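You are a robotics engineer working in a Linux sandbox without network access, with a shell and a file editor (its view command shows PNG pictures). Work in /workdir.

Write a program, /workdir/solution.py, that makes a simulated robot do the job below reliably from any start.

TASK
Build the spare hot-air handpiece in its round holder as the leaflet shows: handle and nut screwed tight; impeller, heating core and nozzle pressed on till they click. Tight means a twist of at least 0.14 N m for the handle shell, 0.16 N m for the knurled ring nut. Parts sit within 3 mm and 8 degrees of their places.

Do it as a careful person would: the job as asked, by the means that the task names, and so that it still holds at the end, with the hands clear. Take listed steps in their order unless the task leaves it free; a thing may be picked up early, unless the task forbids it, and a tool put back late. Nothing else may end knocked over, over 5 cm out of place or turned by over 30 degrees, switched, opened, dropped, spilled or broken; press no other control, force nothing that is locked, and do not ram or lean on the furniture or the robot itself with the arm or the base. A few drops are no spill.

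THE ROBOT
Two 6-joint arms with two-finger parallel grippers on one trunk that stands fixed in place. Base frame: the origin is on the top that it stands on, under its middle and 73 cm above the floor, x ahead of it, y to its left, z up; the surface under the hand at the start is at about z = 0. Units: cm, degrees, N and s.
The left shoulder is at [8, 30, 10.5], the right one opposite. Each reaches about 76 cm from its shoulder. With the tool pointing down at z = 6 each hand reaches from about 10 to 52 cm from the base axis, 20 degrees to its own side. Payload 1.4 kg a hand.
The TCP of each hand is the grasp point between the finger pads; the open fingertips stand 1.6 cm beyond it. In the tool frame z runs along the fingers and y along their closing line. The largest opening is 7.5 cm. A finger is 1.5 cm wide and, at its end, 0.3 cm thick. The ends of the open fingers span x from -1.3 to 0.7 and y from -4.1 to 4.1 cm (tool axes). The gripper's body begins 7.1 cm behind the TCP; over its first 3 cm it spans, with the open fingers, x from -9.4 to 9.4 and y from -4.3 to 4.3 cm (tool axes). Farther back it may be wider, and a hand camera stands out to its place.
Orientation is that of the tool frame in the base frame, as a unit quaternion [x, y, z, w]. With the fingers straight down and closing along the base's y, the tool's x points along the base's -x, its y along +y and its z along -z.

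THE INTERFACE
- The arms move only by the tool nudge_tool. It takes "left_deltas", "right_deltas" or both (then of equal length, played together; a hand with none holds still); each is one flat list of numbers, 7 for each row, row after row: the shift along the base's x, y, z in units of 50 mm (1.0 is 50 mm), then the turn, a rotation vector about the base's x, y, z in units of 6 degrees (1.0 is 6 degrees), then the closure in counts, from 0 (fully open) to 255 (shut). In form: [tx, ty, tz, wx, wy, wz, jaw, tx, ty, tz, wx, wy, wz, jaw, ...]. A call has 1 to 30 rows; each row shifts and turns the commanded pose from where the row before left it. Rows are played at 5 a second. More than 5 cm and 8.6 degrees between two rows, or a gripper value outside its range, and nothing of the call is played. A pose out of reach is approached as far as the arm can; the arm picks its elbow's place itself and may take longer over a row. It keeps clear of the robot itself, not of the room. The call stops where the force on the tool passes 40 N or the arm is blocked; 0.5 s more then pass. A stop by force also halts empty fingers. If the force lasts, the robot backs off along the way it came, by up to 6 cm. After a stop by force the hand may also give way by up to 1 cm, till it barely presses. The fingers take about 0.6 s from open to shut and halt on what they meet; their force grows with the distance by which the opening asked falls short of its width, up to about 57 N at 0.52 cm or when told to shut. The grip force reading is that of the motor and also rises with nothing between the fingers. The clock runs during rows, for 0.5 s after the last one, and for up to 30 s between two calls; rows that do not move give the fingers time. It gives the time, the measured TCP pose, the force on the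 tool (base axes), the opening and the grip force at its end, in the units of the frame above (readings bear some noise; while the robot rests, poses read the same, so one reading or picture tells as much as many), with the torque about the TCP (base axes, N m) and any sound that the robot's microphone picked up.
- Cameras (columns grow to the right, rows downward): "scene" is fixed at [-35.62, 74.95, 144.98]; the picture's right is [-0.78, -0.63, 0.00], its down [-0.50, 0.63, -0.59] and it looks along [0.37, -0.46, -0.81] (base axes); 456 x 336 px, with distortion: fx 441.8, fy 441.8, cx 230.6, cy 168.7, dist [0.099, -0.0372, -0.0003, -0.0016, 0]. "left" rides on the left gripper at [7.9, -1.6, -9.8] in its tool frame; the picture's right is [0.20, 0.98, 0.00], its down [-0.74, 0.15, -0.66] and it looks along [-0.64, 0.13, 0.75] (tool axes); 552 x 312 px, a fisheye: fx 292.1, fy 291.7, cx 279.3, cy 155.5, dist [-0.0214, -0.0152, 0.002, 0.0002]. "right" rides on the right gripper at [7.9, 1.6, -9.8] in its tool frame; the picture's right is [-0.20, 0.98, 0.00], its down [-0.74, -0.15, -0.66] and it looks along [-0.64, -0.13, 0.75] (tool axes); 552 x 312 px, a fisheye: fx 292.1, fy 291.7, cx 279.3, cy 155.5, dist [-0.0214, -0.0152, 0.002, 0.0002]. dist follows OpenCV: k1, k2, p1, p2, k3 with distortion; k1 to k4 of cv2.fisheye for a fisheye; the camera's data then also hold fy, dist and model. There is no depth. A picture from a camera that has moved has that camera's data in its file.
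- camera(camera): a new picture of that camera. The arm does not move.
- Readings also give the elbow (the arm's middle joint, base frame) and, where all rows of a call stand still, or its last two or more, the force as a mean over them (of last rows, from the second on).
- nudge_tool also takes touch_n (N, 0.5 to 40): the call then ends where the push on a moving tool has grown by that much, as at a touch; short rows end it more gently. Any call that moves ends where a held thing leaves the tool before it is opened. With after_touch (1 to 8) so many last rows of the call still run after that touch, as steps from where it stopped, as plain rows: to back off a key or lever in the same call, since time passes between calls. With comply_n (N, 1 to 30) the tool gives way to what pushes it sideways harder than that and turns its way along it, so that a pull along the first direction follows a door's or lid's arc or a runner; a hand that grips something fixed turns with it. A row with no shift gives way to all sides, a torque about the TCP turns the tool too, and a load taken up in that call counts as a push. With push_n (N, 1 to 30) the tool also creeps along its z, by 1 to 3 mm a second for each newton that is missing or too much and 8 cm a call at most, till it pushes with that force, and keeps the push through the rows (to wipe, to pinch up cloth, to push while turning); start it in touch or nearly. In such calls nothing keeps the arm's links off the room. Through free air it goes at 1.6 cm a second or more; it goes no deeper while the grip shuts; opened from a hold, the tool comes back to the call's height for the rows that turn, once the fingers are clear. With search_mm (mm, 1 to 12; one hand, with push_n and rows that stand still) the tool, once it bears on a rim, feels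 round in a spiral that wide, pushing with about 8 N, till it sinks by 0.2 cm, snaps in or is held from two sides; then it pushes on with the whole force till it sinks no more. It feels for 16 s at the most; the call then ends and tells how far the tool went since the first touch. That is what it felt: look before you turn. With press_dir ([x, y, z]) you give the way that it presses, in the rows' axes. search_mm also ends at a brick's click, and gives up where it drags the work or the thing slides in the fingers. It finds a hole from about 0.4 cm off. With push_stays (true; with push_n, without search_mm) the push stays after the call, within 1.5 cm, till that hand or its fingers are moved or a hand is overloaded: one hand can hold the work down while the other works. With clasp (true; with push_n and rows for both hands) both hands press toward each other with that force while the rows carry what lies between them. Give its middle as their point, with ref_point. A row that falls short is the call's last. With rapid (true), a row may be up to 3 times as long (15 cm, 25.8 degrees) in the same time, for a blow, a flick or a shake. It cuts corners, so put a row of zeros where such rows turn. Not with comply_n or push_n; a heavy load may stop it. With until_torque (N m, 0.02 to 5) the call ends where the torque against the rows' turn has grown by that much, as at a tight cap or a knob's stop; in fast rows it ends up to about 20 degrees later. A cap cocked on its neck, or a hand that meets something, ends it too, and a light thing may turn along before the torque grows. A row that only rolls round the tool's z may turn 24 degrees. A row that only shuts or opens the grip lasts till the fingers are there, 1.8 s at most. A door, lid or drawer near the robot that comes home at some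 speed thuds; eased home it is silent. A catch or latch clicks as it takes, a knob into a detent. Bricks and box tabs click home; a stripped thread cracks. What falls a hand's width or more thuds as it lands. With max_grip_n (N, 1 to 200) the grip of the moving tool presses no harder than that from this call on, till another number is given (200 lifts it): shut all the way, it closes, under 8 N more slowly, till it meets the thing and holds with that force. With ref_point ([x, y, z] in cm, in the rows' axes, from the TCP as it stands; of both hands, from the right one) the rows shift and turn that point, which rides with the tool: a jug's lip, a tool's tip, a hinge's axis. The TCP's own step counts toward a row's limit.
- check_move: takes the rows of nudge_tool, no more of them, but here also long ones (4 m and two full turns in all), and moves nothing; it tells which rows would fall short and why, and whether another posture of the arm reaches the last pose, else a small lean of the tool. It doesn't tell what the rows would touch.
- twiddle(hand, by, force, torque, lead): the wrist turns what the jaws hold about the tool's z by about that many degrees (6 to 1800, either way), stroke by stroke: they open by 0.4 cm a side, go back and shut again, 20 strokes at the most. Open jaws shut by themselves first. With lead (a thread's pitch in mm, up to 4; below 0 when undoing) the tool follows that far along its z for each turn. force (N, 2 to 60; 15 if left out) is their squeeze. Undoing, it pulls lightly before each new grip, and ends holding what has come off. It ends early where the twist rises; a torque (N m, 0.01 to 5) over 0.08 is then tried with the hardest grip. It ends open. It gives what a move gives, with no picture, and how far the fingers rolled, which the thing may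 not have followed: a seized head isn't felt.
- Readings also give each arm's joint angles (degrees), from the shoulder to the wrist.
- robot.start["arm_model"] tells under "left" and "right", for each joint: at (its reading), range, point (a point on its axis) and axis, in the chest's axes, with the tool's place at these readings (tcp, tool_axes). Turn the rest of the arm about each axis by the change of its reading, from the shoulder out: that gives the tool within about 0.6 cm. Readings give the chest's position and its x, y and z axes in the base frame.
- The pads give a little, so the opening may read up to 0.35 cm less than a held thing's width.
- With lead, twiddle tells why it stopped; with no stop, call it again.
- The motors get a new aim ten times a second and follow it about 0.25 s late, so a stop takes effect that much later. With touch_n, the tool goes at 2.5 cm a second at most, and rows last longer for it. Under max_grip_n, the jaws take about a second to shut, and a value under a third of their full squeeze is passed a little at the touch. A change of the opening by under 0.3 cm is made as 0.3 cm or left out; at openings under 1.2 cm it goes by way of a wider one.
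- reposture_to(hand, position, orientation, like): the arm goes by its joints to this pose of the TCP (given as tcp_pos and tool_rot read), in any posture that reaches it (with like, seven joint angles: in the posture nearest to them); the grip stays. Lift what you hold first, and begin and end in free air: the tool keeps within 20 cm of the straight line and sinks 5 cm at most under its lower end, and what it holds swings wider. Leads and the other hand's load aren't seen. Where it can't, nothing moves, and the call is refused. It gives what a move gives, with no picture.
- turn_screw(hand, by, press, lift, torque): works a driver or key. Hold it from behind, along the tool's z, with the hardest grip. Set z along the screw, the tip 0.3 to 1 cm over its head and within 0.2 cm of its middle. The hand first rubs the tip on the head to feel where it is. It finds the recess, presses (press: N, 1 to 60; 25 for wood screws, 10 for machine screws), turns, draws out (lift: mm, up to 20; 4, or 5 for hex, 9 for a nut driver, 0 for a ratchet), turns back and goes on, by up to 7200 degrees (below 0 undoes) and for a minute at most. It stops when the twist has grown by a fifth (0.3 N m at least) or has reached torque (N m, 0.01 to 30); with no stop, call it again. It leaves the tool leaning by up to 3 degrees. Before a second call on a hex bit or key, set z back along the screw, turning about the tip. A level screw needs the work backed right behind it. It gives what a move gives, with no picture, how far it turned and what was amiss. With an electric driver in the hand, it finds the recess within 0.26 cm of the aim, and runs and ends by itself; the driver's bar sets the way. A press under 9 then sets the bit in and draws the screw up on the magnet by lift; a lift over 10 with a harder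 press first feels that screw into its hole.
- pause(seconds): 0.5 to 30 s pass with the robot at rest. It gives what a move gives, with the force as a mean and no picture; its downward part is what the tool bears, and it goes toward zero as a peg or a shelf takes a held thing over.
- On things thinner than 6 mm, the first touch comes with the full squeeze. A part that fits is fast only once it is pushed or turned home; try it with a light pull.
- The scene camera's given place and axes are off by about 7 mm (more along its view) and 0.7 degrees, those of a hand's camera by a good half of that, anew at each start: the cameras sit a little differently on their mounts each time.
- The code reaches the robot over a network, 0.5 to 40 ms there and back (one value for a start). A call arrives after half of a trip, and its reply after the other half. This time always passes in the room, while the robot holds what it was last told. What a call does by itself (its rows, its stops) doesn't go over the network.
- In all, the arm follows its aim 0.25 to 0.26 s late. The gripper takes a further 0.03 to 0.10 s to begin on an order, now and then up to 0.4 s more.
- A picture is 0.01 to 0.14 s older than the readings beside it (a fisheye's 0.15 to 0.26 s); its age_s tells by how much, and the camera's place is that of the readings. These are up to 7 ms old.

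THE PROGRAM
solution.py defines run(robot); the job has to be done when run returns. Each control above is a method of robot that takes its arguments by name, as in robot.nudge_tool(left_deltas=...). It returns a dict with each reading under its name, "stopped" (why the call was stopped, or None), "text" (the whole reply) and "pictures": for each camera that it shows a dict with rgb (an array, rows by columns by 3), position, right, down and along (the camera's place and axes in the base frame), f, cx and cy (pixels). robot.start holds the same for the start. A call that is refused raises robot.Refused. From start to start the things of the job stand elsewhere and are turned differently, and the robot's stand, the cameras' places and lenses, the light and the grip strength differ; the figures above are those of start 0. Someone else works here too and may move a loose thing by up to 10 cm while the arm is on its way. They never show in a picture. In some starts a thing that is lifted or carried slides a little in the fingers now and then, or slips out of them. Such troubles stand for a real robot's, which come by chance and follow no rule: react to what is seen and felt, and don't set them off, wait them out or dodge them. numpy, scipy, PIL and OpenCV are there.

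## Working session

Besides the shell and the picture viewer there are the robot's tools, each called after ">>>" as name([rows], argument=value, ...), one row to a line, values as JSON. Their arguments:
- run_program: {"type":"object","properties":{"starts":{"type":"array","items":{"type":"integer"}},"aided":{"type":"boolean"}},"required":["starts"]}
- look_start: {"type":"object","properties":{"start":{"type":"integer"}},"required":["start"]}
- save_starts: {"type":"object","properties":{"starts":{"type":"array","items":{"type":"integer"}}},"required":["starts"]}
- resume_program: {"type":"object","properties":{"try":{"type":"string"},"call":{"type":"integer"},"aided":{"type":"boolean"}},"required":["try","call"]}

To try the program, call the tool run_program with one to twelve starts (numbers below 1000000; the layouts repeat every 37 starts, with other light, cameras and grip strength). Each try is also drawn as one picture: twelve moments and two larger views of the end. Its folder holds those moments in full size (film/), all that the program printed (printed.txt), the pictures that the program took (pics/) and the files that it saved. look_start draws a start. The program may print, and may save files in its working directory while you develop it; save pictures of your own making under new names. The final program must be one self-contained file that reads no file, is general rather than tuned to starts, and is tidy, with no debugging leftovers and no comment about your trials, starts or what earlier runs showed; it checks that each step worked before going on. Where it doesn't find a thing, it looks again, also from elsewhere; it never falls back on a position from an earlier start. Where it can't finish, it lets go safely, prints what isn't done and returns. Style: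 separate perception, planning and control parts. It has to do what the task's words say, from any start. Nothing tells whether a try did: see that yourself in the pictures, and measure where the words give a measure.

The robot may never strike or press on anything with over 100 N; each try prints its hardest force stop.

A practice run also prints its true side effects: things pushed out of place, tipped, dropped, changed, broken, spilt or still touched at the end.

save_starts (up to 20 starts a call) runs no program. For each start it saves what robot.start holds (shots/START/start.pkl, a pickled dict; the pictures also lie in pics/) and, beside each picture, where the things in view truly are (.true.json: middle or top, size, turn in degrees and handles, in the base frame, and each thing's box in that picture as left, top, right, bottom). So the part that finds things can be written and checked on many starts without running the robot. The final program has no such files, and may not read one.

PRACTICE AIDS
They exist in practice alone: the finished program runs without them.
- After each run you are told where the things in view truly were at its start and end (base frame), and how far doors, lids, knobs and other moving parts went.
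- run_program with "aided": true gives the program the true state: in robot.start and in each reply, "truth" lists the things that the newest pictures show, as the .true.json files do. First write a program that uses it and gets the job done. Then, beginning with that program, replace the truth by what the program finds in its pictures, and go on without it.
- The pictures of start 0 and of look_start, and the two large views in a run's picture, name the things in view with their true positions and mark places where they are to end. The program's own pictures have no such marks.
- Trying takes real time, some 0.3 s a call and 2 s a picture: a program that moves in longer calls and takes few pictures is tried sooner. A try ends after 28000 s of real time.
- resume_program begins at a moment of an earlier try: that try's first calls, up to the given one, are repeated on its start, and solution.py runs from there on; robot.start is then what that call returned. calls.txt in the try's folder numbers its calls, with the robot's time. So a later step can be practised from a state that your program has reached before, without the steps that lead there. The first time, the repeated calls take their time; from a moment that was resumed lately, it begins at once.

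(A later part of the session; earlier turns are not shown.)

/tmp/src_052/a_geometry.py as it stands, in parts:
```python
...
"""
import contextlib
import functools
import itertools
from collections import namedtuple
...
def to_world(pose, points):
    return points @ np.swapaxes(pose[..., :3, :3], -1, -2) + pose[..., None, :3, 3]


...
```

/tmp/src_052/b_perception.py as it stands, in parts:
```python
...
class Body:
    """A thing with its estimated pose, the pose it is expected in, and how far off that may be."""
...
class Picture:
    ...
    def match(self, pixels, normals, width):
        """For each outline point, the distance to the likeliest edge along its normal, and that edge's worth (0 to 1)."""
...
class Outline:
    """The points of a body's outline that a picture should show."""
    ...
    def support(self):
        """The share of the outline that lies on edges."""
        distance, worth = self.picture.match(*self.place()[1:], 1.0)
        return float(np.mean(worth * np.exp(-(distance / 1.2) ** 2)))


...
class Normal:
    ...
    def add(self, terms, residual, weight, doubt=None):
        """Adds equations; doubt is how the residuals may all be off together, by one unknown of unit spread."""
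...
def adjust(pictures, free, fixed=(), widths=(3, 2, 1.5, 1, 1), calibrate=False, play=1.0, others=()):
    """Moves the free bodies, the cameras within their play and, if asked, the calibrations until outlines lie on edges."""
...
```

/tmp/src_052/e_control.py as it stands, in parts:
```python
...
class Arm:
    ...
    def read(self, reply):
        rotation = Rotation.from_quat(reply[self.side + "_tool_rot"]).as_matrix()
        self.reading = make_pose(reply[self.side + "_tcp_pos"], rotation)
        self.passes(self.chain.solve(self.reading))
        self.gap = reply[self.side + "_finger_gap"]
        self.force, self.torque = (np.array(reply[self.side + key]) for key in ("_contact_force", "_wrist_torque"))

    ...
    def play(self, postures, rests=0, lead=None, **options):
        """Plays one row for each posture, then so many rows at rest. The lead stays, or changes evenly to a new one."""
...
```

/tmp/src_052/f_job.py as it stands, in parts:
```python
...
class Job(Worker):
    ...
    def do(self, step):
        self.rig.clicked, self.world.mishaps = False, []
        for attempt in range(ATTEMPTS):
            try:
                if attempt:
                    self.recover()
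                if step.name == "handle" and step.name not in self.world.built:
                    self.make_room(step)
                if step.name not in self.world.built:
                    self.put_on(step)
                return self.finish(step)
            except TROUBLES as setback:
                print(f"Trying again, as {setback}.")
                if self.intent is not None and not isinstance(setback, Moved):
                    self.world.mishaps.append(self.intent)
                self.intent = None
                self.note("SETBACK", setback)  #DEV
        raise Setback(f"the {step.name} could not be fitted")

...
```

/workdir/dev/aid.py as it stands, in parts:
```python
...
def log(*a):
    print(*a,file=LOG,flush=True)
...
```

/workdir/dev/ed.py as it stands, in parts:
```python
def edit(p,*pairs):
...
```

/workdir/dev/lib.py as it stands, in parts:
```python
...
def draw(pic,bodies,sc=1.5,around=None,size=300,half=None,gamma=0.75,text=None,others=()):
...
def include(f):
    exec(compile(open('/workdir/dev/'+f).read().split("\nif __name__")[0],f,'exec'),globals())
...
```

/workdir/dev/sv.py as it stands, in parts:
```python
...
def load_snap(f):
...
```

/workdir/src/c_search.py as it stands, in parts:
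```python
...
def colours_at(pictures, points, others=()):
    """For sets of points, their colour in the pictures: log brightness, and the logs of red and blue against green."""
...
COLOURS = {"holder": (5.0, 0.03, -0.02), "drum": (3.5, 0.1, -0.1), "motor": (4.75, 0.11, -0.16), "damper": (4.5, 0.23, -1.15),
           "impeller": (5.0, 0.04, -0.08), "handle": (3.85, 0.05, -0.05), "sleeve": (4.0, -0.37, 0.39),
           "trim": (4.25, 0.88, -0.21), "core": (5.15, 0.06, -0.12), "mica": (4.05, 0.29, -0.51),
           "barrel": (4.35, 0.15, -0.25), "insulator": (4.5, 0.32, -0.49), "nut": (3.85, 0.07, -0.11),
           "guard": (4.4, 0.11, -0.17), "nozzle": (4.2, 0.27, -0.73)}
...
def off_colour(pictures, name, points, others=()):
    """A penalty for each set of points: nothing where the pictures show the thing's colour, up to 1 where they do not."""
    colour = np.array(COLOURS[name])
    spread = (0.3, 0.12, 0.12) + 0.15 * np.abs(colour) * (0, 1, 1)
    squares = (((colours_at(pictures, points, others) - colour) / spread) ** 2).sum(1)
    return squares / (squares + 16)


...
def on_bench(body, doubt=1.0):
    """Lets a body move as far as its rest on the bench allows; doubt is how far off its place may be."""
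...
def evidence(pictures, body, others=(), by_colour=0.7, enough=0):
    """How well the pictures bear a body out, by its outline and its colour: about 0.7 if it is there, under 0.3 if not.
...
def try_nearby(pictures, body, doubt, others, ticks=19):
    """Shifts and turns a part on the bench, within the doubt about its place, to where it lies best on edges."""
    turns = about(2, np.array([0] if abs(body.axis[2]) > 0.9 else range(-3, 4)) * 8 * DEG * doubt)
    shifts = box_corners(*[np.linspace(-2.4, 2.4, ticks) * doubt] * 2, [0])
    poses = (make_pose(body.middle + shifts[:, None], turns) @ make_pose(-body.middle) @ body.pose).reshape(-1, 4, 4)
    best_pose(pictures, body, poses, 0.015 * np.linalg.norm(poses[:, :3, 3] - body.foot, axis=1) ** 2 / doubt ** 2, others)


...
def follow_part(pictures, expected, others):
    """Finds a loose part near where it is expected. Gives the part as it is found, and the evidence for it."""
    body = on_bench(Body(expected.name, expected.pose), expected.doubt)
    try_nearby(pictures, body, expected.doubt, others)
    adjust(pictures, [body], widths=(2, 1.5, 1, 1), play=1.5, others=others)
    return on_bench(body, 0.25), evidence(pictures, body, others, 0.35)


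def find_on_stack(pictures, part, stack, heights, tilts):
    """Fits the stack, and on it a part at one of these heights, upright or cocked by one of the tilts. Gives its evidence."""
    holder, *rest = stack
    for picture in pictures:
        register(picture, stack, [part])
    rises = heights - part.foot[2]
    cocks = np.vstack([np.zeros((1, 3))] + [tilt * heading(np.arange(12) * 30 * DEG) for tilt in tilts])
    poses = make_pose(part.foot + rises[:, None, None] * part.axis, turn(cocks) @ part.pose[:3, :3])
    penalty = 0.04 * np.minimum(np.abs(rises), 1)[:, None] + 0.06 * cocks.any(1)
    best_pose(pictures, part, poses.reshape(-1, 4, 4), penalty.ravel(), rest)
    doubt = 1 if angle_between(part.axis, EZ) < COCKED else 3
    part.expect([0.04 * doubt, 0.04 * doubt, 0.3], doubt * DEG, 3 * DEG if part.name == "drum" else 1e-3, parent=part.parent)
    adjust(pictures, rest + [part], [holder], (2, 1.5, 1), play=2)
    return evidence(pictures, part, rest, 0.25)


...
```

>>> run_program(starts=[257], aided=true)

```text
start 257: the program ran to its end; ended at 1132 s after 749 calls; force stops 0; side effects: none; picture: runs/054_start257/film.png
truly, at the start (base frame, cm): blower drum middle [23.3, 2.1, 2.0], turned 73.0 degrees; blower motor middle [33.2, 12.4, 2.6], turned 70.0 degrees; yellow damper ring middle [14.7, 19.7, 1.4], turned 12.0 degrees; blue grip sleeve middle [42.9, 5.2, 2.5], turned -59.0 degrees; red trim ring middle [18.2, 10.5, 0.6], turned 83.0 degrees; mica sleeve middle [26.6, -30.7, 2.5], turned -171.0 degrees; steel barrel middle [19.0, -5.4, 3.7], turned -59.0 degrees; orange insulating ring middle [27.7, -18.0, 0.4], turned 79.0 degrees; perforated heat guard middle [16.9, -11.4, 1.6], turned -176.0 degrees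; white impeller middle [34.6, -15.6, 0.7], turned -175.0 degrees; handle shell middle [37.2, 24.6, 2.3], turned 92.0 degrees; ceramic heating core middle [41.3, -6.7, 0.9], turned 60.0 degrees; knurled ring nut middle [42.0, -23.9, 1.4], turned -58.0 degrees; brass nozzle middle [32.5, -23.0, 1.1], turned 50.0 degrees; scrap tray middle [26.5, -46.5, 0.9], turned -90.0 degrees; leaflet middle [49.4, -57.0, 13.3], turned -90.0 degrees
truly, at the end (base frame, cm): blower drum middle [32.0, -6.0, 2.8], turned -90.0 degrees; blue grip sleeve middle [33.0, -6.0, 10.9], turned -72.0 degrees; red trim ring middle [33.0, -6.0, 14.0], turned 40.0 degrees; steel barrel middle [33.0, -6.0, 19.7], turned -44.0 degrees; orange insulating ring middle [33.0, -6.0, 16.7], turned 123.0 degrees; perforated heat guard middle [16.9, -11.4, 1.6], turned -176.0 degrees; handle shell middle [33.0, -6.0, 10.4], turned -60.0 degrees; knurled ring nut middle [42.0, -23.9, 1.4], turned -58.0 degrees; brass nozzle middle [32.5, -23.0, 1.1], turned 50.0 degrees; scrap tray middle [26.5, -46.5, 0.9], turned -90.0 degrees; new blue charging board middle [23.0, -57.5, 1.8], turned -90.0 degrees; white rest block middle [23.0, -57.5, 0.7], turned -90.0 degrees; leaflet middle [49.4, -57.0, 13.3], turned -90.0 degrees; orange back cover middle [19.5, -67.5, 3.4], turned -90.0 degrees; ribbed zoom ring middle [23.5, 74.0, 1.0], turned -90.0 degrees
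Trying again, as a part is not where it was.
Trying again, as a part is not where it was.
Trying again, as a part is not where it was.
Trying again, as a part is not where it was.
Trying again, as a part is not where it was.
Trying again, as a part is not where it was.
Trying again, as a part is not where it was.
Trying again, as a part is not where it was.
Trying again, as a part is not where it was.
Stopped, as the nut could not be fitted. Not done: nut, guard, nozzle
```

```bash
cd /workdir && cp /tmp/final_v3.py solution.py; sed -n '/done insulator/,$p' runs/054_start257/log.txt | cut -c1-170 | head -22; ls runs/054_start257 | tail -60 | head -12; cat dev/sv.py; sed -n '/^class Outline/,/^def outlines_of/p' src/b_perception.py
```

```text
672 t=949 w=605 done insulator
672 t=949 w=605 PLAN nut cost 0.9 right early 0.0 skew 0 from [ 41. -24.   1.] tool [ 0.62 -0.17 -0.77] -> [ 0.45  0.46 -0.77] to [32. -6. 15.]
676 t=958 w=608 take nut z 0.00 tilt 0.0/0 err [-4.9 -2.  -0.5] moved [ 1.7 -0.1  0.   0.   0.   0. ] worth 0.17
676 t=958 w=609 SETBACK a part is not where it was @ ['put_on', 'take']
682 t=972 w=614 search 3 [ 24. -41.] [58. -7.] ['nut']
682 t=972 w=616 found nut z 0.04 tilt 0.0/0 err [-7.3 -2.5 -0.1] [ 41.27 -24.15   1.39]
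682 t=972 w=617 PLAN nut cost 0.9 right early 0.0 skew 0 from [ 41. -24.   1.] tool [ 0.62 -0.17 -0.77] -> [ 0.45  0.46 -0.77] to [32. -6. 15.]
685 t=980 w=620 take nut z 0.04 tilt 0.1/0 err [-4.8 -2.  -0.1] moved [2.5 0.5 0.  0.  0.  0. ] worth 0.19
685 t=980 w=620 SETBACK a part is not where it was @ ['put_on', 'take']
691 t=993 w=625 search 3 [ 24. -41.] [58. -7.] ['nut']
691 t=993 w=626 found nut z 0.04 tilt 0.0/0 err [-7.2 -2.4 -0.1] [ 41.28 -24.14   1.39]
691 t=993 w=627 PLAN nut cost 0.9 right early 0.0 skew 0 from [ 41. -24.   1.] tool [ 0.62 -0.17 -0.77] -> [ 0.45  0.46 -0.77] to [32. -6. 15.]
694 t=1000 w=629 take nut z 0.05 tilt 0.0/0 err [-5.3 -1.8 -0. ] moved [1.9 0.7 0.  0.  0.  0. ] worth 0.18
694 t=1000 w=629 SETBACK a part is not where it was @ ['put_on', 'take']
700 t=1013 w=634 search 3 [ 24. -41.] [58. -7.] ['nut']
700 t=1013 w=636 found nut z 0.04 tilt 0.0/0 err [-7.2 -2.6 -0.1] [ 41.28 -24.16   1.39]
700 t=1013 w=637 PLAN nut cost 0.9 right early 0.0 skew 0 from [ 41. -24.   1.] tool [ 0.62 -0.17 -0.77] -> [ 0.45  0.46 -0.77] to [32. -6. 15.]
703 t=1022 w=640 take nut z 0.05 tilt 0.1/0 err [-5.  -2.1 -0. ] moved [2.1 0.5 0.  0.  0.  0. ] worth 0.21
703 t=1022 w=640 SETBACK a part is not where it was @ ['put_on', 'take']
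709 t=1035 w=646 search 3 [ 24. -41.] [58. -7.] ['nut']
709 t=1035 w=649 found nut z 0.05 tilt 0.0/0 err [-7.3 -2.7 -0. ] [ 41.27 -24.17   1.4 ]
709 t=1035 w=649 PLAN nut cost 0.9 right early 0.0 skew 0 from [ 41. -24.   1.] tool [ 0.62 -0.17 -0.77] -> [ 0.45  0.46 -0.77] to [32. -6. 15.]
v0121_take_motor.jpg
v0138_meas_motor.jpg
v0144_meas_motor.jpg
v0160_HEIG_motor.jpg
v0164_take_damper.jpg
v0177_meas_damper.jpg
v0192_meas_damper.jpg
v0210_HEIG_damper.jpg
v0214_take_impeller.jpg
v0224_meas_impeller.jpg
v0237_meas_impeller.jpg
v0262_HEIG_impeller.jpg
def load_survey(k):
    f=sorted(glob.glob('/workdir/runs/*_start%d/sv.pkl'%k))[-1]; S=pickle.load(open(f,'rb'))
    cal={s:Calibration(Chain(S['model'][s],np.array([0,0,S['chest'][2]])),s) for s in SIDES}
    pics=[];T={}
    for d in S['D']:
        p=dict(d['pic']); p['rgb']=cv2.imdecode(p['rgb'],1); o=SIDES[d['side']=='left']
        pics.append(Picture(p,cal[d['side']],d['gap'],d["slack"],np.zeros(6),(cal[o],*d['other'])))
        T.update({t['name']:t for t in d['truth']})
    return cal,pics,T
KS=[0,1,2,3,4,5,7,8,10,12,14,16]
def true_bodies(T):
    B=[Body(SHORT[n],truth_pose(t)).expect([.04,.04,.01 if t['tilt']<45 else .05],(0.01 if t['tilt']<45 else 0.5)*DEG) for n,t in T.items() if n in SHORT]
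    c=T['scrap tray']['centre']
    return B+[Body('holder',make_pose((c[0]+6.5,c[1]+40.5,0),about(2,np.pi))).expect([.3,.3,.01],.01*DEG,2*DEG)]
def load_ref(k):
    cal,pics,T=load_survey(k); v,pl,poses=pickle.load(open('/workdir/dev/ref%d.pkl'%k,'rb'))
    for s in SIDES: cal[s].values=v[s]
    for p,x in zip(pics,pl): p.play=x; p.refresh()
    return cal,pics,{n:Body(n,p) for n,p in poses.items()}
def cal_error(pics,ref,B):
    """per picture: error (cm) of where the parts seem to be, and after removing the common rigid part"""
    A=[];Bp=[]
    for p,r in zip(pics,ref):
        X=np.array([b.middle for b in B.values()]); u=r.project(X); ok=r.contains(u)&(np.linalg.norm(X-r.eye,axis=1)<45)
        for x,uu in zip(X[ok],u[ok]): A.append(p.on_level(uu,x[2])); Bp.append(x)
    A,Bp=np.array(A),np.array(Bp); M=np.c_[Bp[:,:2],np.ones(len(A))]; fit=M@np.linalg.lstsq(M,A[:,:2],rcond=None)[0]
    e=np.linalg.norm(A[:,:2]-fit,axis=1)
    return 'abs %.2f rel med %.2f p90 %.2f max %.2f'%(np.linalg.norm(A-Bp,axis=1).mean(),np.median(e),np.percentile(e,90),e.max())
def load_snap(f):
    st=pickle.load(open(sorted(glob.glob(f))[0],'rb'))
    cal={s:Calibration(Chain(st['model'][s],np.array([0,0,st['chest'][2]])),s) for s in SIDES}
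    for s in SIDES: cal[s].values=st['arms'][s][0]
    pics=[]
    for d in st.get('pics',[]):
        p=Picture.__new__(Picture); p.calibration=cal[d['side']]; p.gap=d['gap']; p.other_arm=(cal[SIDES[d['side']=='left']],*d['other']); p.rgb=cv2.imdecode(d['rgb'],1)
        p.smooth=cv2.GaussianBlur(p.rgb.astype(np.uint16)*256,(0,0),0.6); p.focal,p.centre,p.lens,p.q,p.play=d['focal'],d['centre'],d['lens'],d["q"],d["play"]; p.bias=np.zeros(6); p.refresh(); pics.append(p)
    W=World(); W.loose={n:on_bench(Body(n,p),0.2) for n,p in st['loose'].items()}
    for n,p in st['built'].items():
        if n=='holder': W.built[n]=on_bench(Body(n,p))
        else: W.build([s for s in STEPS if s.name==n][0],p[2,3]).pose=p
    W.fixtures=[Block(p,h) for p,h in st['fix']]+neighbours(W)
    return st,cal,pics,W
class Outline:
    """The points of a body's outline that a picture should show."""

    def __init__(self, picture, body, others=()):
        self.picture, self.body = picture, body
        distance = np.linalg.norm(body.middle - picture.eye)
        reach = body.shape.reach / distance
        self.points = self.tangents = np.zeros((0, 3))
        self.count = self.possible = 0
        if not picture.contains(picture.project(body.middle), -reach * 330) and reach < 0.3:
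            if angle_between(body.middle - picture.eye, picture.pose[:3, 2]) > 1.0 + reach:
                return
        local, tangents = body.shape.outline(to_local(body.pose, picture.eye), max(0.2, distance / 75))
        points = to_world(body.pose, local)
        seen = picture.contains(picture.project(points))
        if body.parent is picture:
            seen &= ~body.shape.run_together(to_local(body.pose, picture.eye), local)
        seen[seen] = ~picture.hidden_by_arms(points[seen])
        for other in others:
            span = reach + other.shape.reach / np.linalg.norm(other.middle - picture.eye)
            in_line = angle_between(other.middle - picture.eye, body.middle - picture.eye) < span
            if other is not body and in_line and seen.any():
                seen[seen] = ~other.shape.hides(to_local(other.pose, picture.eye), to_local(other.pose, points[seen]))
        self.points, self.tangents, self.count, self.possible = local[seen], tangents[seen], seen.sum(), len(seen)

    def place(self, pose=None):
        """The points in the base frame, their pixels, and the outline's normals in the picture."""
        pose = self.body.pose if pose is None else pose
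        points = to_world(pose, self.points)
        pixels = self.picture.project(points)
        along = unit(self.picture.project(to_world(pose, self.points + 0.01 * self.tangents)) - pixels)
        return points, pixels, along[..., ::-1] * (-1, 1)

    def beyond(self, radius):
        """Keeps only the points that are farther than this from the body's axis."""
        kept = np.hypot(*self.points[:, :2].T) > radius
        self.points, self.tangents, self.count = self.points[kept], self.tangents[kept], kept.sum()
        return self

    def fit(self, poses=None, shifts=0.0):
        """How well the outline lies on edges, summed over its points, for many poses or many shifts in the picture."""
        _, pixels, normals = self.place(poses)
        return (sample(self.picture.edges, pixels + shifts) * double_angle(normals)).sum((1, 2))

    def support(self):
        """The share of the outline that lies on edges."""
        distance, worth = self.picture.match(*self.place()[1:], 1.0)
        return float(np.mean(worth * np.exp(-(distance / 1.2) ** 2)))


def outlines_of(pictures, bodies, others=()):
```

```bash
cd /workdir && export OMP_NUM_THREADS=1 OPENBLAS_NUM_THREADS=1 && cat > /tmp/t9.py <<'EOF'
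exec(open('/workdir/dev/lib.py').read()); include('sv.py')
st,cal,pics,W=load_snap('/workdir/runs/054_start257/s0676_take_nut.pkl')
b=Body(*st['body']); others=[o for o in W.bodies if o.name!='nut']
o=Outline(pics[0],b,others); print('support',o.support(),o.count,o.possible)
pts=to_world(b.pose,b.shape.bulk)[None]
print('colour',colours_at(pics,pts,others),COLOURS['nut'],'off',off_colour(pics,'nut',pts,others))
im=np.hstack([draw(pics[0],[b],around=b.middle,half=3.5,size=450),draw(pics[0],[],around=b.middle,half=3.5,size=450)])
cv2.imwrite('/tmp/n257.png',im)
EOF
python /tmp/t9.py; cat runs/05[014]*/log.txt runs/04[5789]*/log.txt 2>/dev/null | grep ' take ' | grep -v 'worth 0.00' | awk '{print $5, $NF}' | python -c "
import sys,collections,numpy as np
D=collections.defaultdict(list)
for l in sys.stdin:
    n,w=l.split(); D[n].append(float(w))
for n,w in D.items(): print(n,len(w),np.sort(w)[:14])
"; sed -n '/def match/,/^    def [a-z_]*(self.*):$/p' src/b_perception.py | head -40
```

```text
support 0.2546615206080227 168 168
colour [[ 3.15  0.06 -0.13]] (3.85, 0.07, -0.11) off [0.26]
drum 52 [-0.18 -0.16  0.38  0.39  0.4   0.41  0.42  0.43  0.43  0.43  0.44  0.44
  0.45  0.45]
motor 50 [0.44 0.46 0.46 0.47 0.47 0.48 0.49 0.49 0.5  0.5  0.51 0.51 0.51 0.51]
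damper 43 [0.45 0.45 0.45 0.49 0.49 0.5  0.5  0.51 0.53 0.53 0.53 0.53 0.53 0.53]
impeller 45 [0.61 0.67 0.67 0.69 0.69 0.69 0.71 0.73 0.73 0.73 0.73 0.74 0.74 0.74]
nozzle 135 [-0.05  0.35  0.36  0.41  0.41  0.43  0.44  0.44  0.44  0.45  0.46  0.46
  0.46  0.46]
handle 54 [0.24 0.24 0.25 0.26 0.31 0.34 0.35 0.36 0.37 0.41 0.43 0.47 0.5  0.5 ]
sleeve 46 [-0.05  0.45  0.54  0.55  0.57  0.57  0.58  0.58  0.58  0.59  0.59  0.59
  0.6   0.6 ]
trim 45 [0.35 0.36 0.42 0.44 0.44 0.45 0.45 0.45 0.45 0.45 0.46 0.46 0.47 0.47]
core 49 [-0.04 -0.    0.54  0.55  0.61  0.61  0.63  0.65  0.65  0.66  0.67  0.67
  0.67  0.67]
mica 44 [0.48 0.65 0.66 0.67 0.68 0.68 0.69 0.69 0.7  0.7  0.7  0.7  0.7  0.71]
barrel 44 [0.47 0.49 0.52 0.53 0.55 0.56 0.57 0.58 0.58 0.59 0.6  0.61 0.61 0.61]
insulator 47 [-0.14  0.41  0.42  0.42  0.46  0.48  0.48  0.49  0.49  0.49  0.51  0.51
  0.52  0.53]
nut 54 [-0.17  0.16  0.17  0.18  0.18  0.18  0.19  0.21  0.21  0.23  0.45  0.45
  0.47  0.51]
guard 45 [-0.03  0.02  0.5   0.5   0.52  0.56  0.56  0.57  0.57  0.59  0.6   0.6
  0.62  0.63]
    def match(self, pixels, normals, width):
        """For each outline point, the distance to the likeliest edge along its normal, and that edge's worth (0 to 1)."""
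        steps, across, contrast = self.edge_profile(pixels, normals, max(np.ceil(2 * width), 2))
        peak = (across[:, 1:-1] >= across[:, :-2]) & (across[:, 1:-1] > across[:, 2:])
        score = peak * (contrast / (contrast + 1.5))[:, 1:-1] * np.exp(-0.5 * (steps[1:-1] / width) ** 2)
        i, k = np.arange(len(pixels)), score.argmax(1) + 1
        a, b, c = across[i, k - 1], across[i, k], across[i, k + 1]
        distance = steps[k] + 0.5 * np.clip(0.5 * (a - c) / np.minimum(a - 2 * b + c, -1e-6), -0.5, 0.5)
        return distance, (score.max(1) > 0.01) * contrast[i, k] ** 2 / (contrast[i, k] ** 2 + 1)


def sample(image, pixels):
    """An image's values at a list, or a table, of places between its pixels."""
    grid = (pixels if pixels.ndim == 3 else pixels[None]).astype(np.float32)
    values = cv2.remap(image, grid, None, cv2.INTER_LINEAR, borderMode=cv2.BORDER_REPLICATE)
    return values if pixels.ndim == 3 else values[0]


def hand_hides(tool, gap, eye, points, margin, whole_side=None):
    """Whether a hand stands between the eye and the points; with a side, its wrist and camera count too."""
    pieces = [(hull, tool @ frame, grow) for frame in finger_frames(gap)
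              for hull, grow in ((FINGER_TIP, margin), (FINGER_ROOT, margin + 0.08))] + [(HAND_BODY, tool, margin + 0.2)]
    if whole_side:
        pieces += [(hull, tool, margin) for hull in (HAND_WRIST, CAMERA_STALK, CAMERA_HEAD[whole_side])]
    hidden = np.zeros(len(points), bool)
    for hull, pose, grow in pieces:
        hidden |= hull.hides(to_local(pose, eye), to_local(pose, points), grow)
    return hidden


class Outline:
    """The points of a body's outline that a picture should show."""

    def __init__(self, picture, body, others=()):
```

View /tmp/n257.png

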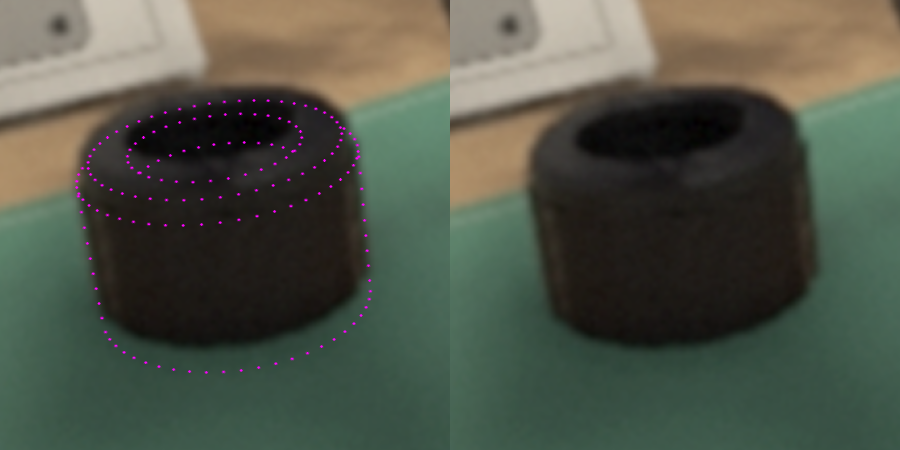

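```bash
cd /workdir && export OMP_NUM_THREADS=1 OPENBLAS_NUM_THREADS=1 && grep -n -B3 -A6 "mishaps" src/d_planning.py | sed -n 1,60p; grep -A1 survey runs/054_start257/log.txt | cut -c1-900; grep -n "follow_part" src/*.py; sed -n '/^def best_pose/,/^def /p' src/b_perception.py; ls -d runs/* | cut -c6-8 | uniq -c | tr '\n' ' '
```

```text
51-        self.loose, self.built, self.fixtures = {}, {}, []
52-        self.unseen = []  # blocks over the places where a lost part may stand
53-        self.leaning = False  # whether the stack was seen to lean in its holder
54:        self.mishaps = []  # the arms and tool poses with which the present step has gone wrong
55-
56-    @property
57-    def bodies(self):
58-        return list(self.built.values()) + list(self.loose.values())
59-
60-    @property
--
254-def mishap_cost(world, side, tools):
255-    """What it costs to try again what has gone wrong."""
256-    return sum(6 * np.exp(-(((tools - tool) * (1.7, 1.7, 1.7, 0.3)) ** 2).sum((-1, -2)))
257:               for arm, tool in world.mishaps if arm == side)
258-
259-
260-def path_cost(world, calibration, mask, stations, without=()):
261-    """The cost of passing these (tool poses, opening) stations, for the entries of the mask; no opening: reach only."""
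262-    posture, crowding = np.where(mask, 0.0, np.inf), np.zeros(mask.shape)
263-    for tools, gap in stations:
75 t=137 w=124 survey holder [32.23 -6.13 -0.03] missing [] furniture 8
    impeller z -0.01 tilt 0.0/0 err [-7.  -1.4 -0.1] | insulator z 0.02 tilt 0.0/0 err [-7.5 -1.8  0.2] | sleeve z 0.02 tilt 0.0/0 err [-7.6 -0.6  0.2] | damper z -0.00 tilt 0.0/0 err [-8.9 -0.9 -0. ] | barrel z 0.00 tilt 0.0/0 err [-8.1 -1.8  0. ] | trim z 0.01 tilt 0.1/0 err [-8.6 -1.2  0.1] | mica z 0.00 tilt 0.0/0 err [-7.4 -2.9  0. ] | guard z 0.01 tilt 0.0/0 err [-8.1 -1.6  0.1] | nut z 0.00 tilt 0.1/0 err [-6.6 -1.9 -0.5] | motor z 0.00 tilt 0.1/0 err [-8.1 -0.2  0. ] | handle z 3.11 tilt 97.0/98 err [-8.1  0.1  0.1] | drum z 0.01 tilt 0.1/0 err [-8.4 -1.3  0.1] yaw -0 | nozzle z 1.90 tilt 115.1/115 err [-7.5 -2.7  0.1] | core z 1.02 tilt 93.0/94 err [-7.  -1.8 -0.5]
src/c_search.py:315:def follow_part(pictures, expected, others):
src/f_job.py:118:            if views and follow_part(views, body, [other for other in self.world.bodies if other is not body])[1] < 0.2:
src/f_job.py:208:        body, worth = follow_part([picture], planned, [other for other in self.world.bodies if other is not planned])
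def best_pose(pictures, body, poses, penalty=0.0, others=()):
    """Moves the body to the one of these poses in which its outline lies best on edges."""
    outlines = outlines_of(pictures, [body], others)
    if outlines:
        fit = np.average([outline.fit(poses) / outline.count for outline in outlines], 0,
                         [outline.count / (outline.count + 40) for outline in outlines])
        body.pose = poses[(fit - penalty).argmax()]


def find_in_hand(pictures, part, tool, others):
      1 002       1 003       1 004       1 006       1 007       1 008       4 009       2 010       1 011       1 012       1 013       1 014       1 015       1 016       1 017       1 018       1 019       1 020       1 021       1 022       1 023       1 024       1 025       1 026       3 027       2 028      10 029       6 030      12 031       2 032       2 033       1 034      12 035      12 036      12 037       9 038       4 039       1 040       9 041       3 042      11 043       1 044      12 045      10 046       1 047       1 048      10 049       8 050      12 051      12 052      12 053       1 054 
```

```bash
cd /workdir && sed -n '/^class Picture/,/def project/p' src/b_perception.py; sed -n '/^def adjust/,/^def best_pose/p' src/b_perception.py
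```

```text
class Picture:
    """A hand camera's picture, with the arm's readings at that moment, and the other arm's (calibration, joints, opening).

    Its play is the twist by which the camera is off from where the calibration has it; bias is the play to be expected.
    """

    PLAY = np.r_[np.full(3, 0.05), np.full(3, 0.12 * DEG)]

    def __init__(self, data, calibration, gap, slack, bias, other_arm):
        self.calibration, self.gap, self.other_arm = calibration, gap, other_arm
        self.rgb = data["rgb"]
        self.smooth = cv2.GaussianBlur(self.rgb.astype(np.uint16) * 256, (0, 0), 0.6)  # in 256ths of a level
        self.focal, self.centre = np.array([data["f"], data["fy"]]), np.array([data["cx"], data["cy"]])
        self.lens = np.r_[np.array(data["dist"])[::-1], 1]
        axes = Rotation.from_matrix(np.array([data["right"], data["down"], data["along"]]).T).as_matrix()
        self.q = calibration.chain.solve(make_pose(data["position"], axes) @ inverse(CAMERA_MOUNT[calibration.side])) + slack
        self.play = self.bias = bias
        self.refresh()

    def refresh(self):
        self.pose = nudged(self.calibration.tool(self.q) @ self.calibration.mount, self.play)
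        self.tool = self.pose @ inverse(self.calibration.mount)
        self.eye = self.pose[:3, 3]

    def edges(self):
        return edge_field(self.smooth / np.float32(256), 1.2)

    def project(self, points, camera=None):
def adjust(pictures, free, fixed=(), widths=(3, 2, 1.5, 1, 1), calibrate=False, play=1.0, others=()):
    """Moves the free bodies, the cameras within their play and, if asked, the calibrations until outlines lie on edges."""
    calibrations = list({id(p.calibration): p.calibration for p in pictures}.values()) if calibrate else []
    bodies, outlines = list(free) + list(fixed), []
    for n, width in enumerate(widths):
        if n % 2 == 0:
            outlines = outlines_of(pictures, bodies, others)
        normal = Normal([(calibration, len(calibration.values)) for calibration in calibrations]
                        + [(owner, 6) for owner in list(free) + list(pictures) * (play > 0)])
        for outline in outlines:
            picture, body = outline.picture, outline.body
            points, pixels, normals = outline.place()
            distance, worth = picture.match(pixels, normals, width)
            slope = slopes(picture, points, pixels, normals)
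            by_camera = -np.hstack([slope, np.cross(points - picture.eye, slope)])
            terms = [(body, np.hstack([slope, np.cross(points - body.foot, slope)])), (picture, by_camera)]
            if calibrate:
                terms.append((picture.calibration, by_camera @ picture.calibration.jacobian(picture.q, picture.eye)))
            normal.add(terms, distance, edge_weight(distance, worth, width), SIZE_DOUBT * slope @ (body.middle - picture.eye))
        for picture in pictures if calibrate else ():
            add_finger_edges(normal, picture, min(width, 2), 3 / len(pictures))
        apply_step(normal, pictures, free, calibrations, play)


def register(picture, bodies, others=(), reach=0.9):
    """Shifts the camera across its view, by up to the reach, to where the bodies' outlines lie best on edges."""
    outlines = outlines_of([picture], bodies, others)
    if outlines:
        shifts = box_corners(*[np.linspace(-reach, reach, 31)] * 2, [0])
        scales = [picture.focal / np.linalg.norm(outline.place()[0] - picture.eye, axis=1, keepdims=True)
                  for outline in outlines]
        fit = sum(outline.fit(shifts=-shifts[:, None, :2] * scale) for outline, scale in zip(outlines, scales))
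        worth = fit / (sum(outline.count for outline in outlines) + 40) - 0.12 * (shifts ** 2).sum(1)
        picture.play = picture.play + np.r_[picture.pose[:3, :3] @ shifts[worth.argmax()], 0, 0, 0]
        picture.refresh()


def best_pose(pictures, body, poses, penalty=0.0, others=()):
```

```bash
cd /workdir && export OMP_NUM_THREADS=1 OPENBLAS_NUM_THREADS=1 && cat > /tmp/t10.py <<'EOF'
exec(open('/workdir/dev/lib.py').read()); include('sv.py')
import re,os
def fp(pictures,expected,others,doubt,ticks=19):
    body = on_bench(Body(expected.name, expected.pose), doubt)
    try_nearby(pictures, body, doubt, others,ticks)
    adjust(pictures, [body], widths=(2, 1.5, 1, 1), play=1.5, others=others)
    return body, evidence(pictures, body, others, 0.35)
jobs=[]
for f in sorted(glob.glob('/workdir/runs/0[45]*/log.txt')):
    for l in open(f):
        m=re.match(r'(\d+) t=\d+ w=\d+ take (\w+) .* worth (\S+)',l)
        if m and m[3]!='0.00' and float(m[3])<0.45:
            s=os.path.dirname(f)+'/s%04d_take_%s.pkl'%(int(m[1]),m[2])
            if os.path.exists(s): jobs.append((s,m[2],float(m[3])))
print(len(jobs))
for s,n,w in jobs[int(sys.argv[1])::2]:
    try: st,cal,pics,W=load_snap(s)
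    except Exception as e: continue
    if n not in W.loose: continue
    e=W.loose[n]; others=[o for o in W.bodies if o is not e]
    b0=Body(*st['body']); play=pics[0].play.copy()
    b,w2=fp(pics,e,others,0.65)
    d=np.linalg.norm(b.middle-b0.middle)
    gone=n in st['truth'] and np.linalg.norm(np.array(st['truth'][n]['centre'])-e.middle)>2.3
    if abs(w2-w)>0.04 or d>0.15: print(s[14:-4],'%.2f -> %.2f'%(w,w2),'d %.2f'%d,'from exp %.2f -> %.2f'%(np.linalg.norm(b0.middle-e.middle),np.linalg.norm(b.middle-e.middle)),'GONE'*bool(gone),flush=True)
EOF
(timeout 550 python /tmp/t10.py 0 > /tmp/a0.txt 2>&1 &); timeout 550 python /tmp/t10.py 1 > /tmp/a1.txt 2>&1; sleep 5; cat /tmp/a0.txt /tmp/a1.txt | sort | cut -c1-110
```

```text
042_start26/s0078_take_drum 0.39 -> 0.35 d 0.13 from exp 0.16 -> 0.27 
042_start26/s0319_take_handle 0.38 -> 0.22 d 1.01 from exp 0.39 -> 1.30 
042_start27/s0239_take_handle 0.37 -> 0.27 d 0.89 from exp 0.24 -> 1.10 
043_start27/s0265_take_handle 0.35 -> 0.20 d 0.99 from exp 0.22 -> 1.18 
043_start57/s0414_take_trim -0.07 -> -0.07 d 0.26 from exp 0.03 -> 0.27 GONE
043_start58/s0078_take_drum 0.37 -> 0.33 d 0.14 from exp 0.08 -> 0.22 
043_start59/s0282_take_handle 0.33 -> 0.40 d 0.70 from exp 0.29 -> 0.96 
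043_start59/s1292_take_handle 0.25 -> 0.25 d 0.22 from exp 0.60 -> 0.70 
043_start59/s1379_take_handle 0.27 -> 0.29 d 1.01 from exp 0.11 -> 1.08 
043_start60/s0078_take_drum -0.22 -> -0.22 d 0.38 from exp 0.02 -> 0.39 GONE
043_start63/s0078_take_drum 0.42 -> 0.39 d 0.19 from exp 0.15 -> 0.34 
043_start63/s0712_take_nut 0.44 -> 0.36 d 0.17 from exp 0.27 -> 0.43 
045_start59/s0293_take_handle 0.34 -> 0.20 d 0.99 from exp 0.26 -> 1.23 
045_start95/s0078_take_drum 0.41 -> 0.36 d 0.19 from exp 0.09 -> 0.27 
045_start96/s0271_take_handle 0.26 -> 0.33 d 0.72 from exp 0.32 -> 1.02 
045_start98/s0479_take_core -0.00 -> -0.01 d 0.39 from exp 0.29 -> 0.33 GONE
049_start29/s0247_take_handle 0.43 -> 0.45 d 0.24 from exp 0.16 -> 0.38 
049_start66/s0246_take_handle 0.24 -> 0.34 d 0.39 from exp 0.25 -> 0.63 
049_start66/s0255_take_handle 0.31 -> 0.36 d 0.34 from exp 0.33 -> 0.48 
049_start67/s0868_take_guard -0.03 -> 0.01 d 0.42 from exp 0.08 -> 0.45 GONE
049_start69/s0703_take_nut -0.17 -> -0.12 d 0.43 from exp 0.04 -> 0.40 GONE
050_start140/s0241_take_handle 0.37 -> 0.28 d 0.10 from exp 0.23 -> 0.34 
050_start59/s0295_take_handle 0.36 -> 0.34 d 0.30 from exp 0.38 -> 0.56 
050_start66/s0078_take_drum -0.18 -> -0.17 d 0.17 from exp 0.02 -> 0.16 GONE
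050_start66/s0262_take_handle 0.41 -> 0.41 d 0.26 from exp 0.26 -> 0.48 
050_start96/s0290_take_handle 0.25 -> 0.29 d 0.25 from exp 0.25 -> 0.46 
050_start96/s0317_take_handle 0.24 -> 0.51 d 1.01 from exp 0.88 -> 1.54 
051_start222/s0936_take_nozzle -0.05 -> -0.03 d 0.38 from exp 0.54 -> 0.68 GONE
051_start224/s0078_take_drum -0.16 -> -0.13 d 0.62 from exp 0.06 -> 0.68 GONE
051_start224/s0613_take_insulator 0.42 -> 0.38 d 0.11 from exp 0.08 -> 0.19 
051_start230/s0398_take_sleeve -0.05 -> 0.01 d 0.55 from exp 0.22 -> 0.74 GONE
054_start257/s0443_take_trim 0.35 -> 0.40 d 0.31 from exp 0.37 -> 0.68 
054_start257/s0676_take_nut 0.17 -> 0.37 d 0.71 from exp 0.17 -> 0.87 
054_start257/s0685_take_nut 0.19 -> 0.35 d 0.70 from exp 0.25 -> 0.93 
054_start257/s0694_take_nut 0.18 -> 0.37 d 0.72 from exp 0.20 -> 0.88 
054_start257/s0703_take_nut 0.21 -> 0.42 d 0.70 from exp 0.22 -> 0.89 
054_start257/s0712_take_nut 0.16 -> 0.35 d 0.68 from exp 0.22 -> 0.86 
054_start257/s0721_take_nut 0.18 -> 0.37 d 0.72 from exp 0.25 -> 0.93 
054_start257/s0730_take_nut 0.18 -> 0.40 d 0.67 from exp 0.24 -> 0.88 
054_start257/s0739_take_nut 0.21 -> 0.41 d 0.72 from exp 0.17 -> 0.87 
054_start257/s0748_take_nut 0.23 -> 0.44 d 0.73 from exp 0.19 -> 0.90 
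88
88
```

```bash
cd /workdir && export OMP_NUM_THREADS=1 OPENBLAS_NUM_THREADS=1 && cat > /tmp/t11.py <<'EOF'
exec(open('/workdir/dev/lib.py').read()); include('sv.py')
def fp(pictures,expected,others,doubt,ticks=19):
    body = on_bench(Body(expected.name, expected.pose), doubt)
    try_nearby(pictures, body, doubt, others,ticks)
    adjust(pictures, [body], widths=(2, 1.5, 1, 1), play=1.5, others=others)
    return body, evidence(pictures, body, others, 0.35)
rows=[]
for s in ['054_start257/s0676_take_nut','043_start59/s0282_take_handle','045_start96/s0271_take_handle','050_start96/s0317_take_handle','045_start59/s0293_take_handle','049_start66/s0246_take_handle']:
    st,cal,pics,W=load_snap('/workdir/runs/'+s+'.pkl'); n=st['body'][0]
    e=W.loose[n]; others=[o for o in W.bodies if o is not e]
    b0=Body(*st['body']); h=b0.shape.reach*1.15+0.8
    A=draw(pics[0],[b0],around=b0.middle,half=h,size=330)
    b,w=fp(pics,e,others,0.65)
    rows.append(np.hstack([A,draw(pics[0],[b],around=b0.middle,half=h,size=330)]))
im=np.vstack([np.hstack(rows[i:i+2]) for i in (0,2,4)])
cv2.imwrite('/tmp/n257.png',(255*(im/255)**0.6).astype(np.uint8))
EOF
python /tmp/t11.py
```

```text
(no output)
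```

View /tmp/n257.png

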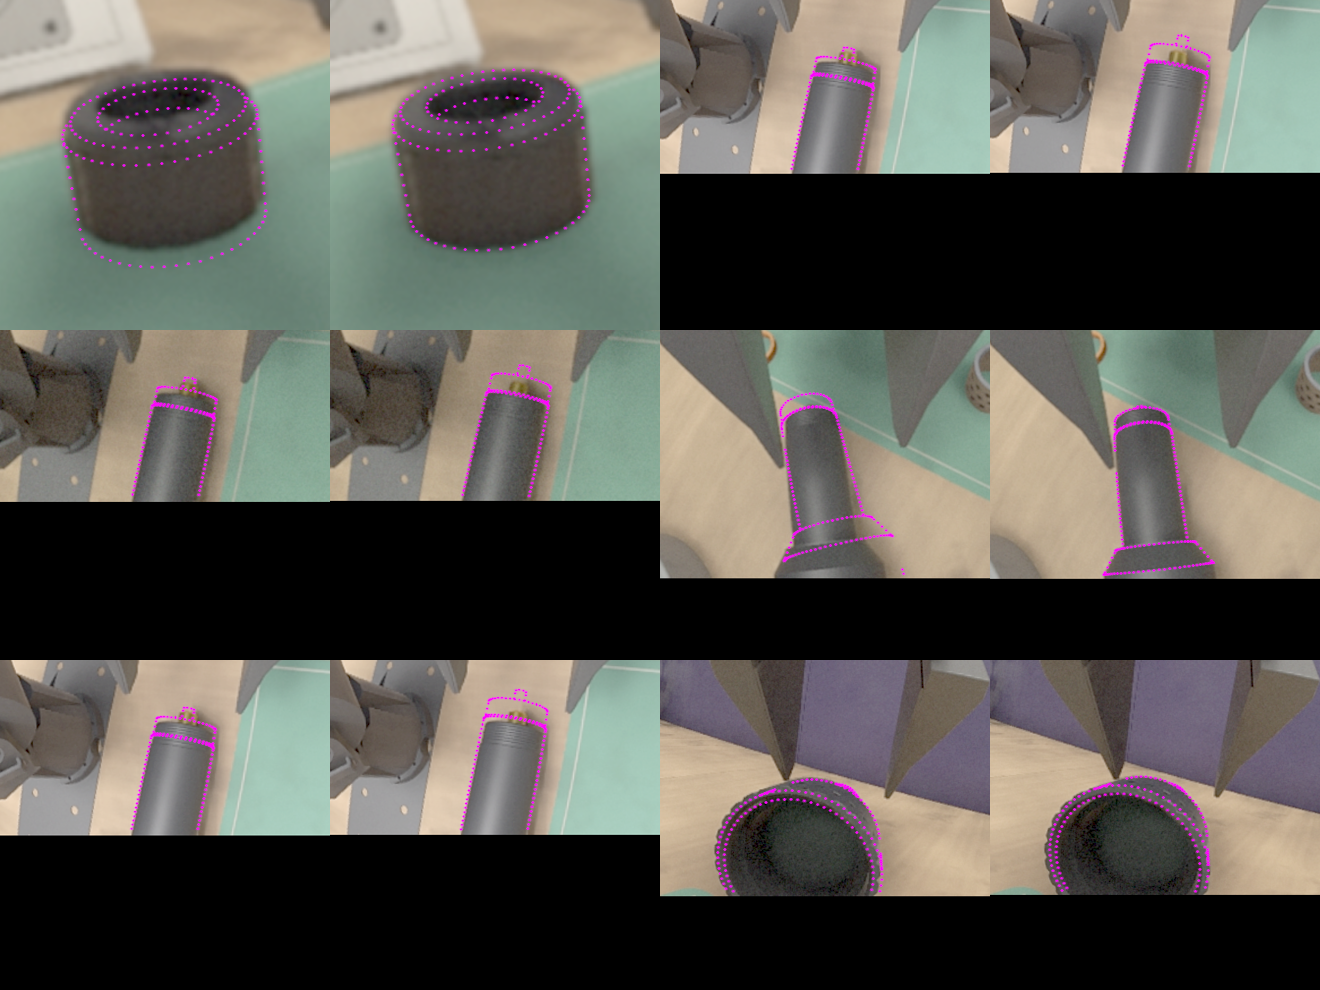

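```bash
cd /workdir && export OMP_NUM_THREADS=1 OPENBLAS_NUM_THREADS=1 && sed -n '/^def apply_step/,/^def /p' src/b_perception.py | grep -n "play"; cat > /tmp/e5.py <<'EOF'
exec(open('dev/ed.py').read())
edit('a_geometry.py',('import contextlib\n','import contextlib\nimport copy\n'))
edit('c_search.py',
('''def find_on_stack(''','''def find_to_take(picture, expected, others):
    """Follows a part in the picture before a grip, also to a little farther off if it is plainly there."""
    body, worth = follow_part([picture], expected, others)
    vague = on_bench(Body(expected.name, expected.pose), expected.doubt + 0.4)
    if worth < 0.4 and follow_part([copy.copy(picture)], vague, others)[1] > worth + 0.12:
        return follow_part([picture], vague, others)
    return body, worth


def find_on_stack('''))
edit('f_job.py',
('''follow_part([picture], planned, [other''','''find_to_take(picture, planned, [other'''),
('''        self.rig.clicked, self.world.mishaps = False, []
''','''        self.rig.clicked, self.world.mishaps, reasons = False, [], set()
'''),
('''                if self.intent is not None and not isinstance(setback, Moved):
                    self.world.mishaps.append(self.intent)
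''','''                if self.intent is not None and (str(setback) in reasons or not isinstance(setback, Moved)):
                    self.world.mishaps.append(self.intent)
                reasons.add(str(setback))
'''))
EOF
python /tmp/e5.py; grep -n "mishap_cost" src/*.py; grep -n -A2 "class Moved" src/*.py; sed -n '/^def holder_marks/,/^def /p' src/a_geometry.py | head -20; grep -n "marks" src/*.py | head; ls runs/054_start257/s0672*; python dev/mk.py dev/full.py runs/054_start257/s0672_done_insulator.pkl
```

```text
1:def apply_step(normal, pictures, free, calibrations, play):
6:    for picture in pictures if play else ():
7:        normal.add([(picture, np.eye(6))], picture.bias - picture.play, (play * Picture.PLAY) ** -2.0)
14:        picture.play = picture.play + (step(picture) if play else 0)
src/d_planning.py:254:def mishap_cost(world, side, tools):
src/d_planning.py:269:    return posture + crowding + mishap_cost(world, calibration.side, stations[0][0])
src/e_control.py:15:class Moved(Setback):
src/e_control.py-16-    """A part is not where it was last seen."""
src/e_control.py-17-
def holder_marks(eye):
    """Points and tangents on the edges of the holder's plate and of its four bolt heads, the same for any eye."""
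    along = np.arange(-4.2, 4.21, 0.2)[:, None]
    spokes, sides = heading(np.arange(15) * 2 * np.pi / 15), heading(np.arange(4) * np.pi / 2)
    quarter = about(2, np.pi / 2)
    points = [PLATE_HALF * s + along * (quarter @ s) + PLATE_TOP * EZ for s in sides]
    tangents = [np.tile(quarter @ s, (len(along), 1)) for s in sides]
    return (np.vstack(points + [bolt + BOLT_RADIUS * spokes for bolt in BOLTS]),
            np.vstack(tangents + [spokes @ quarter.T] * 4))


STUB_HEIGHT, STUB_RADIUS = 1.2, 0.52


def stub_marks(eye):
src/a_geometry.py:265:    A part that is not quite round has a block on it, and marks: a function that gives its further edges for an eye.
src/a_geometry.py:270:    def __init__(self, profile, block=None, marks=None):
src/a_geometry.py:271:        self.profile, self.block, self.marks = np.array(profile, float), block, marks
src/a_geometry.py:342:        if self.marks is not None:
src/a_geometry.py:343:            for column, marks in zip((points, tangents), self.marks(eye)):
src/a_geometry.py:344:                column.append(marks[::max(1, int(step / 0.2))])
src/a_geometry.py:371:def holder_marks(eye):
src/a_geometry.py:385:def stub_marks(eye):
src/a_geometry.py:411:EXTRAS = {"holder": (Block(make_pose((0, 0, PLATE_TOP / 2)), (PLATE_HALF, PLATE_HALF, PLATE_TOP / 2)), holder_marks),
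src/a_geometry.py:412:          "drum": (Block(make_pose((3.6, 0, STUB_HEIGHT)), (1.05, STUB_RADIUS, STUB_RADIUS)), stub_marks)}
runs/054_start257/s0672_HEIG_insulator.pkl
runs/054_start257/s0672_done_insulator.pkl
```

>>> resume_program(try="054_start257", call=672, aided=true)

```text
start 257: the program ran to its end; ended at 1393 s after 289 calls; force stops 0; side effects: none; picture: runs/055_start257/film.png
truly, at the start (base frame, cm): blower drum middle [23.3, 2.1, 2.0], turned 73.0 degrees; blower motor middle [33.2, 12.4, 2.6], turned 70.0 degrees; yellow damper ring middle [14.7, 19.7, 1.4], turned 12.0 degrees; blue grip sleeve middle [42.9, 5.2, 2.5], turned -59.0 degrees; red trim ring middle [18.2, 10.5, 0.6], turned 83.0 degrees; mica sleeve middle [26.6, -30.7, 2.5], turned -171.0 degrees; steel barrel middle [19.0, -5.4, 3.7], turned -59.0 degrees; orange insulating ring middle [27.7, -18.0, 0.4], turned 79.0 degrees; perforated heat guard middle [16.9, -11.4, 1.6], turned -176.0 degrees; white impeller middle [34.6, -15.6, 0.7], turned -175.0 degrees; handle shell middle [37.2, 24.6, 2.3], turned 92.0 degrees; ceramic heating core middle [41.3, -6.7, 0.9], turned 60.0 degrees; knurled ring nut middle [42.0, -23.9, 1.4], turned -58.0 degrees; brass nozzle middle [32.5, -23.0, 1.1], turned 50.0 degrees; scrap tray middle [26.5, -46.5, 0.9], turned -90.0 degrees; leaflet middle [49.4, -57.0, 13.3], turned -90.0 degrees
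truly, at the end (base frame, cm): blower drum middle [32.0, -6.0, 2.8], turned -92.0 degrees; blue grip sleeve middle [33.0, -6.1, 10.9], turned -74.0 degrees; red trim ring middle [33.0, -6.0, 14.0], turned 38.0 degrees; steel barrel middle [33.0, -6.1, 19.7], turned -46.0 degrees; perforated heat guard middle [33.0, -6.1, 19.3], turned -145.0 degrees; handle shell middle [33.0, -6.1, 10.4], turned -62.0 degrees; knurled ring nut middle [33.0, -6.1, 16.3], turned -39.0 degrees; brass nozzle middle [33.0, -6.1, 24.1], turned 115.0 degrees; scrap tray middle [26.5, -46.5, 0.9], turned -90.0 degrees; new blue charging board middle [23.0, -57.5, 1.8], turned -90.0 degrees; white rest block middle [23.0, -57.5, 0.7], turned -90.0 degrees; leaflet middle [49.4, -57.0, 13.3], turned -90.0 degrees; orange back cover middle [19.5, -67.5, 3.4], turned -90.0 degrees; ribbed zoom ring middle [23.5, 74.0, 1.0], turned -90.0 degrees
Trying again, as the nut has shifted.
Trying again, as the nozzle has shifted.
```

```bash
cd /workdir && grep "take nut\|SETBACK\|gripped" runs/055_start257/log.txt | cut -c1-150 | head -6; python dev/fin.py && cp solution.py /tmp/final_v4.py && cp -r src /tmp/src_056
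```

```text
4 t=957 w=369 take nut z 0.00 tilt 0.0/0 err [ 2.7 -4.2 -0.5] moved [ 9.2 -2.3  0.   0.   0.   0. ] worth 0.36
4 t=957 w=369 SETBACK the nut has shifted @ ['put_on', 'take']
7 t=962 w=371 take nut z 0.01 tilt 0.1/0 err [ 2.6  1.1 -0.4] moved [-0.1  5.4  0.   0.   0.   0. ] worth 0.47
18 t=973 w=375 gripped 4.22 4.28 [-1.3 -0.4 -1.3 -0.1  0.3 -0.2]
58 t=1021 w=408 take nut z 15.49 tilt 0.4/0 err [-6.8 -0.6  0.4] moved [0. 0. 0. 0. 0. 0.] worth 0.00
166 t=1219 w=523 gripped 3.32 3.36 [ 0.1 -1.3  0.6 -0.2 -0.1  0. ]
unused arg holder_marks eye
2818 lines; longest 126 ; over 130: 0 ; over 120: 68
```

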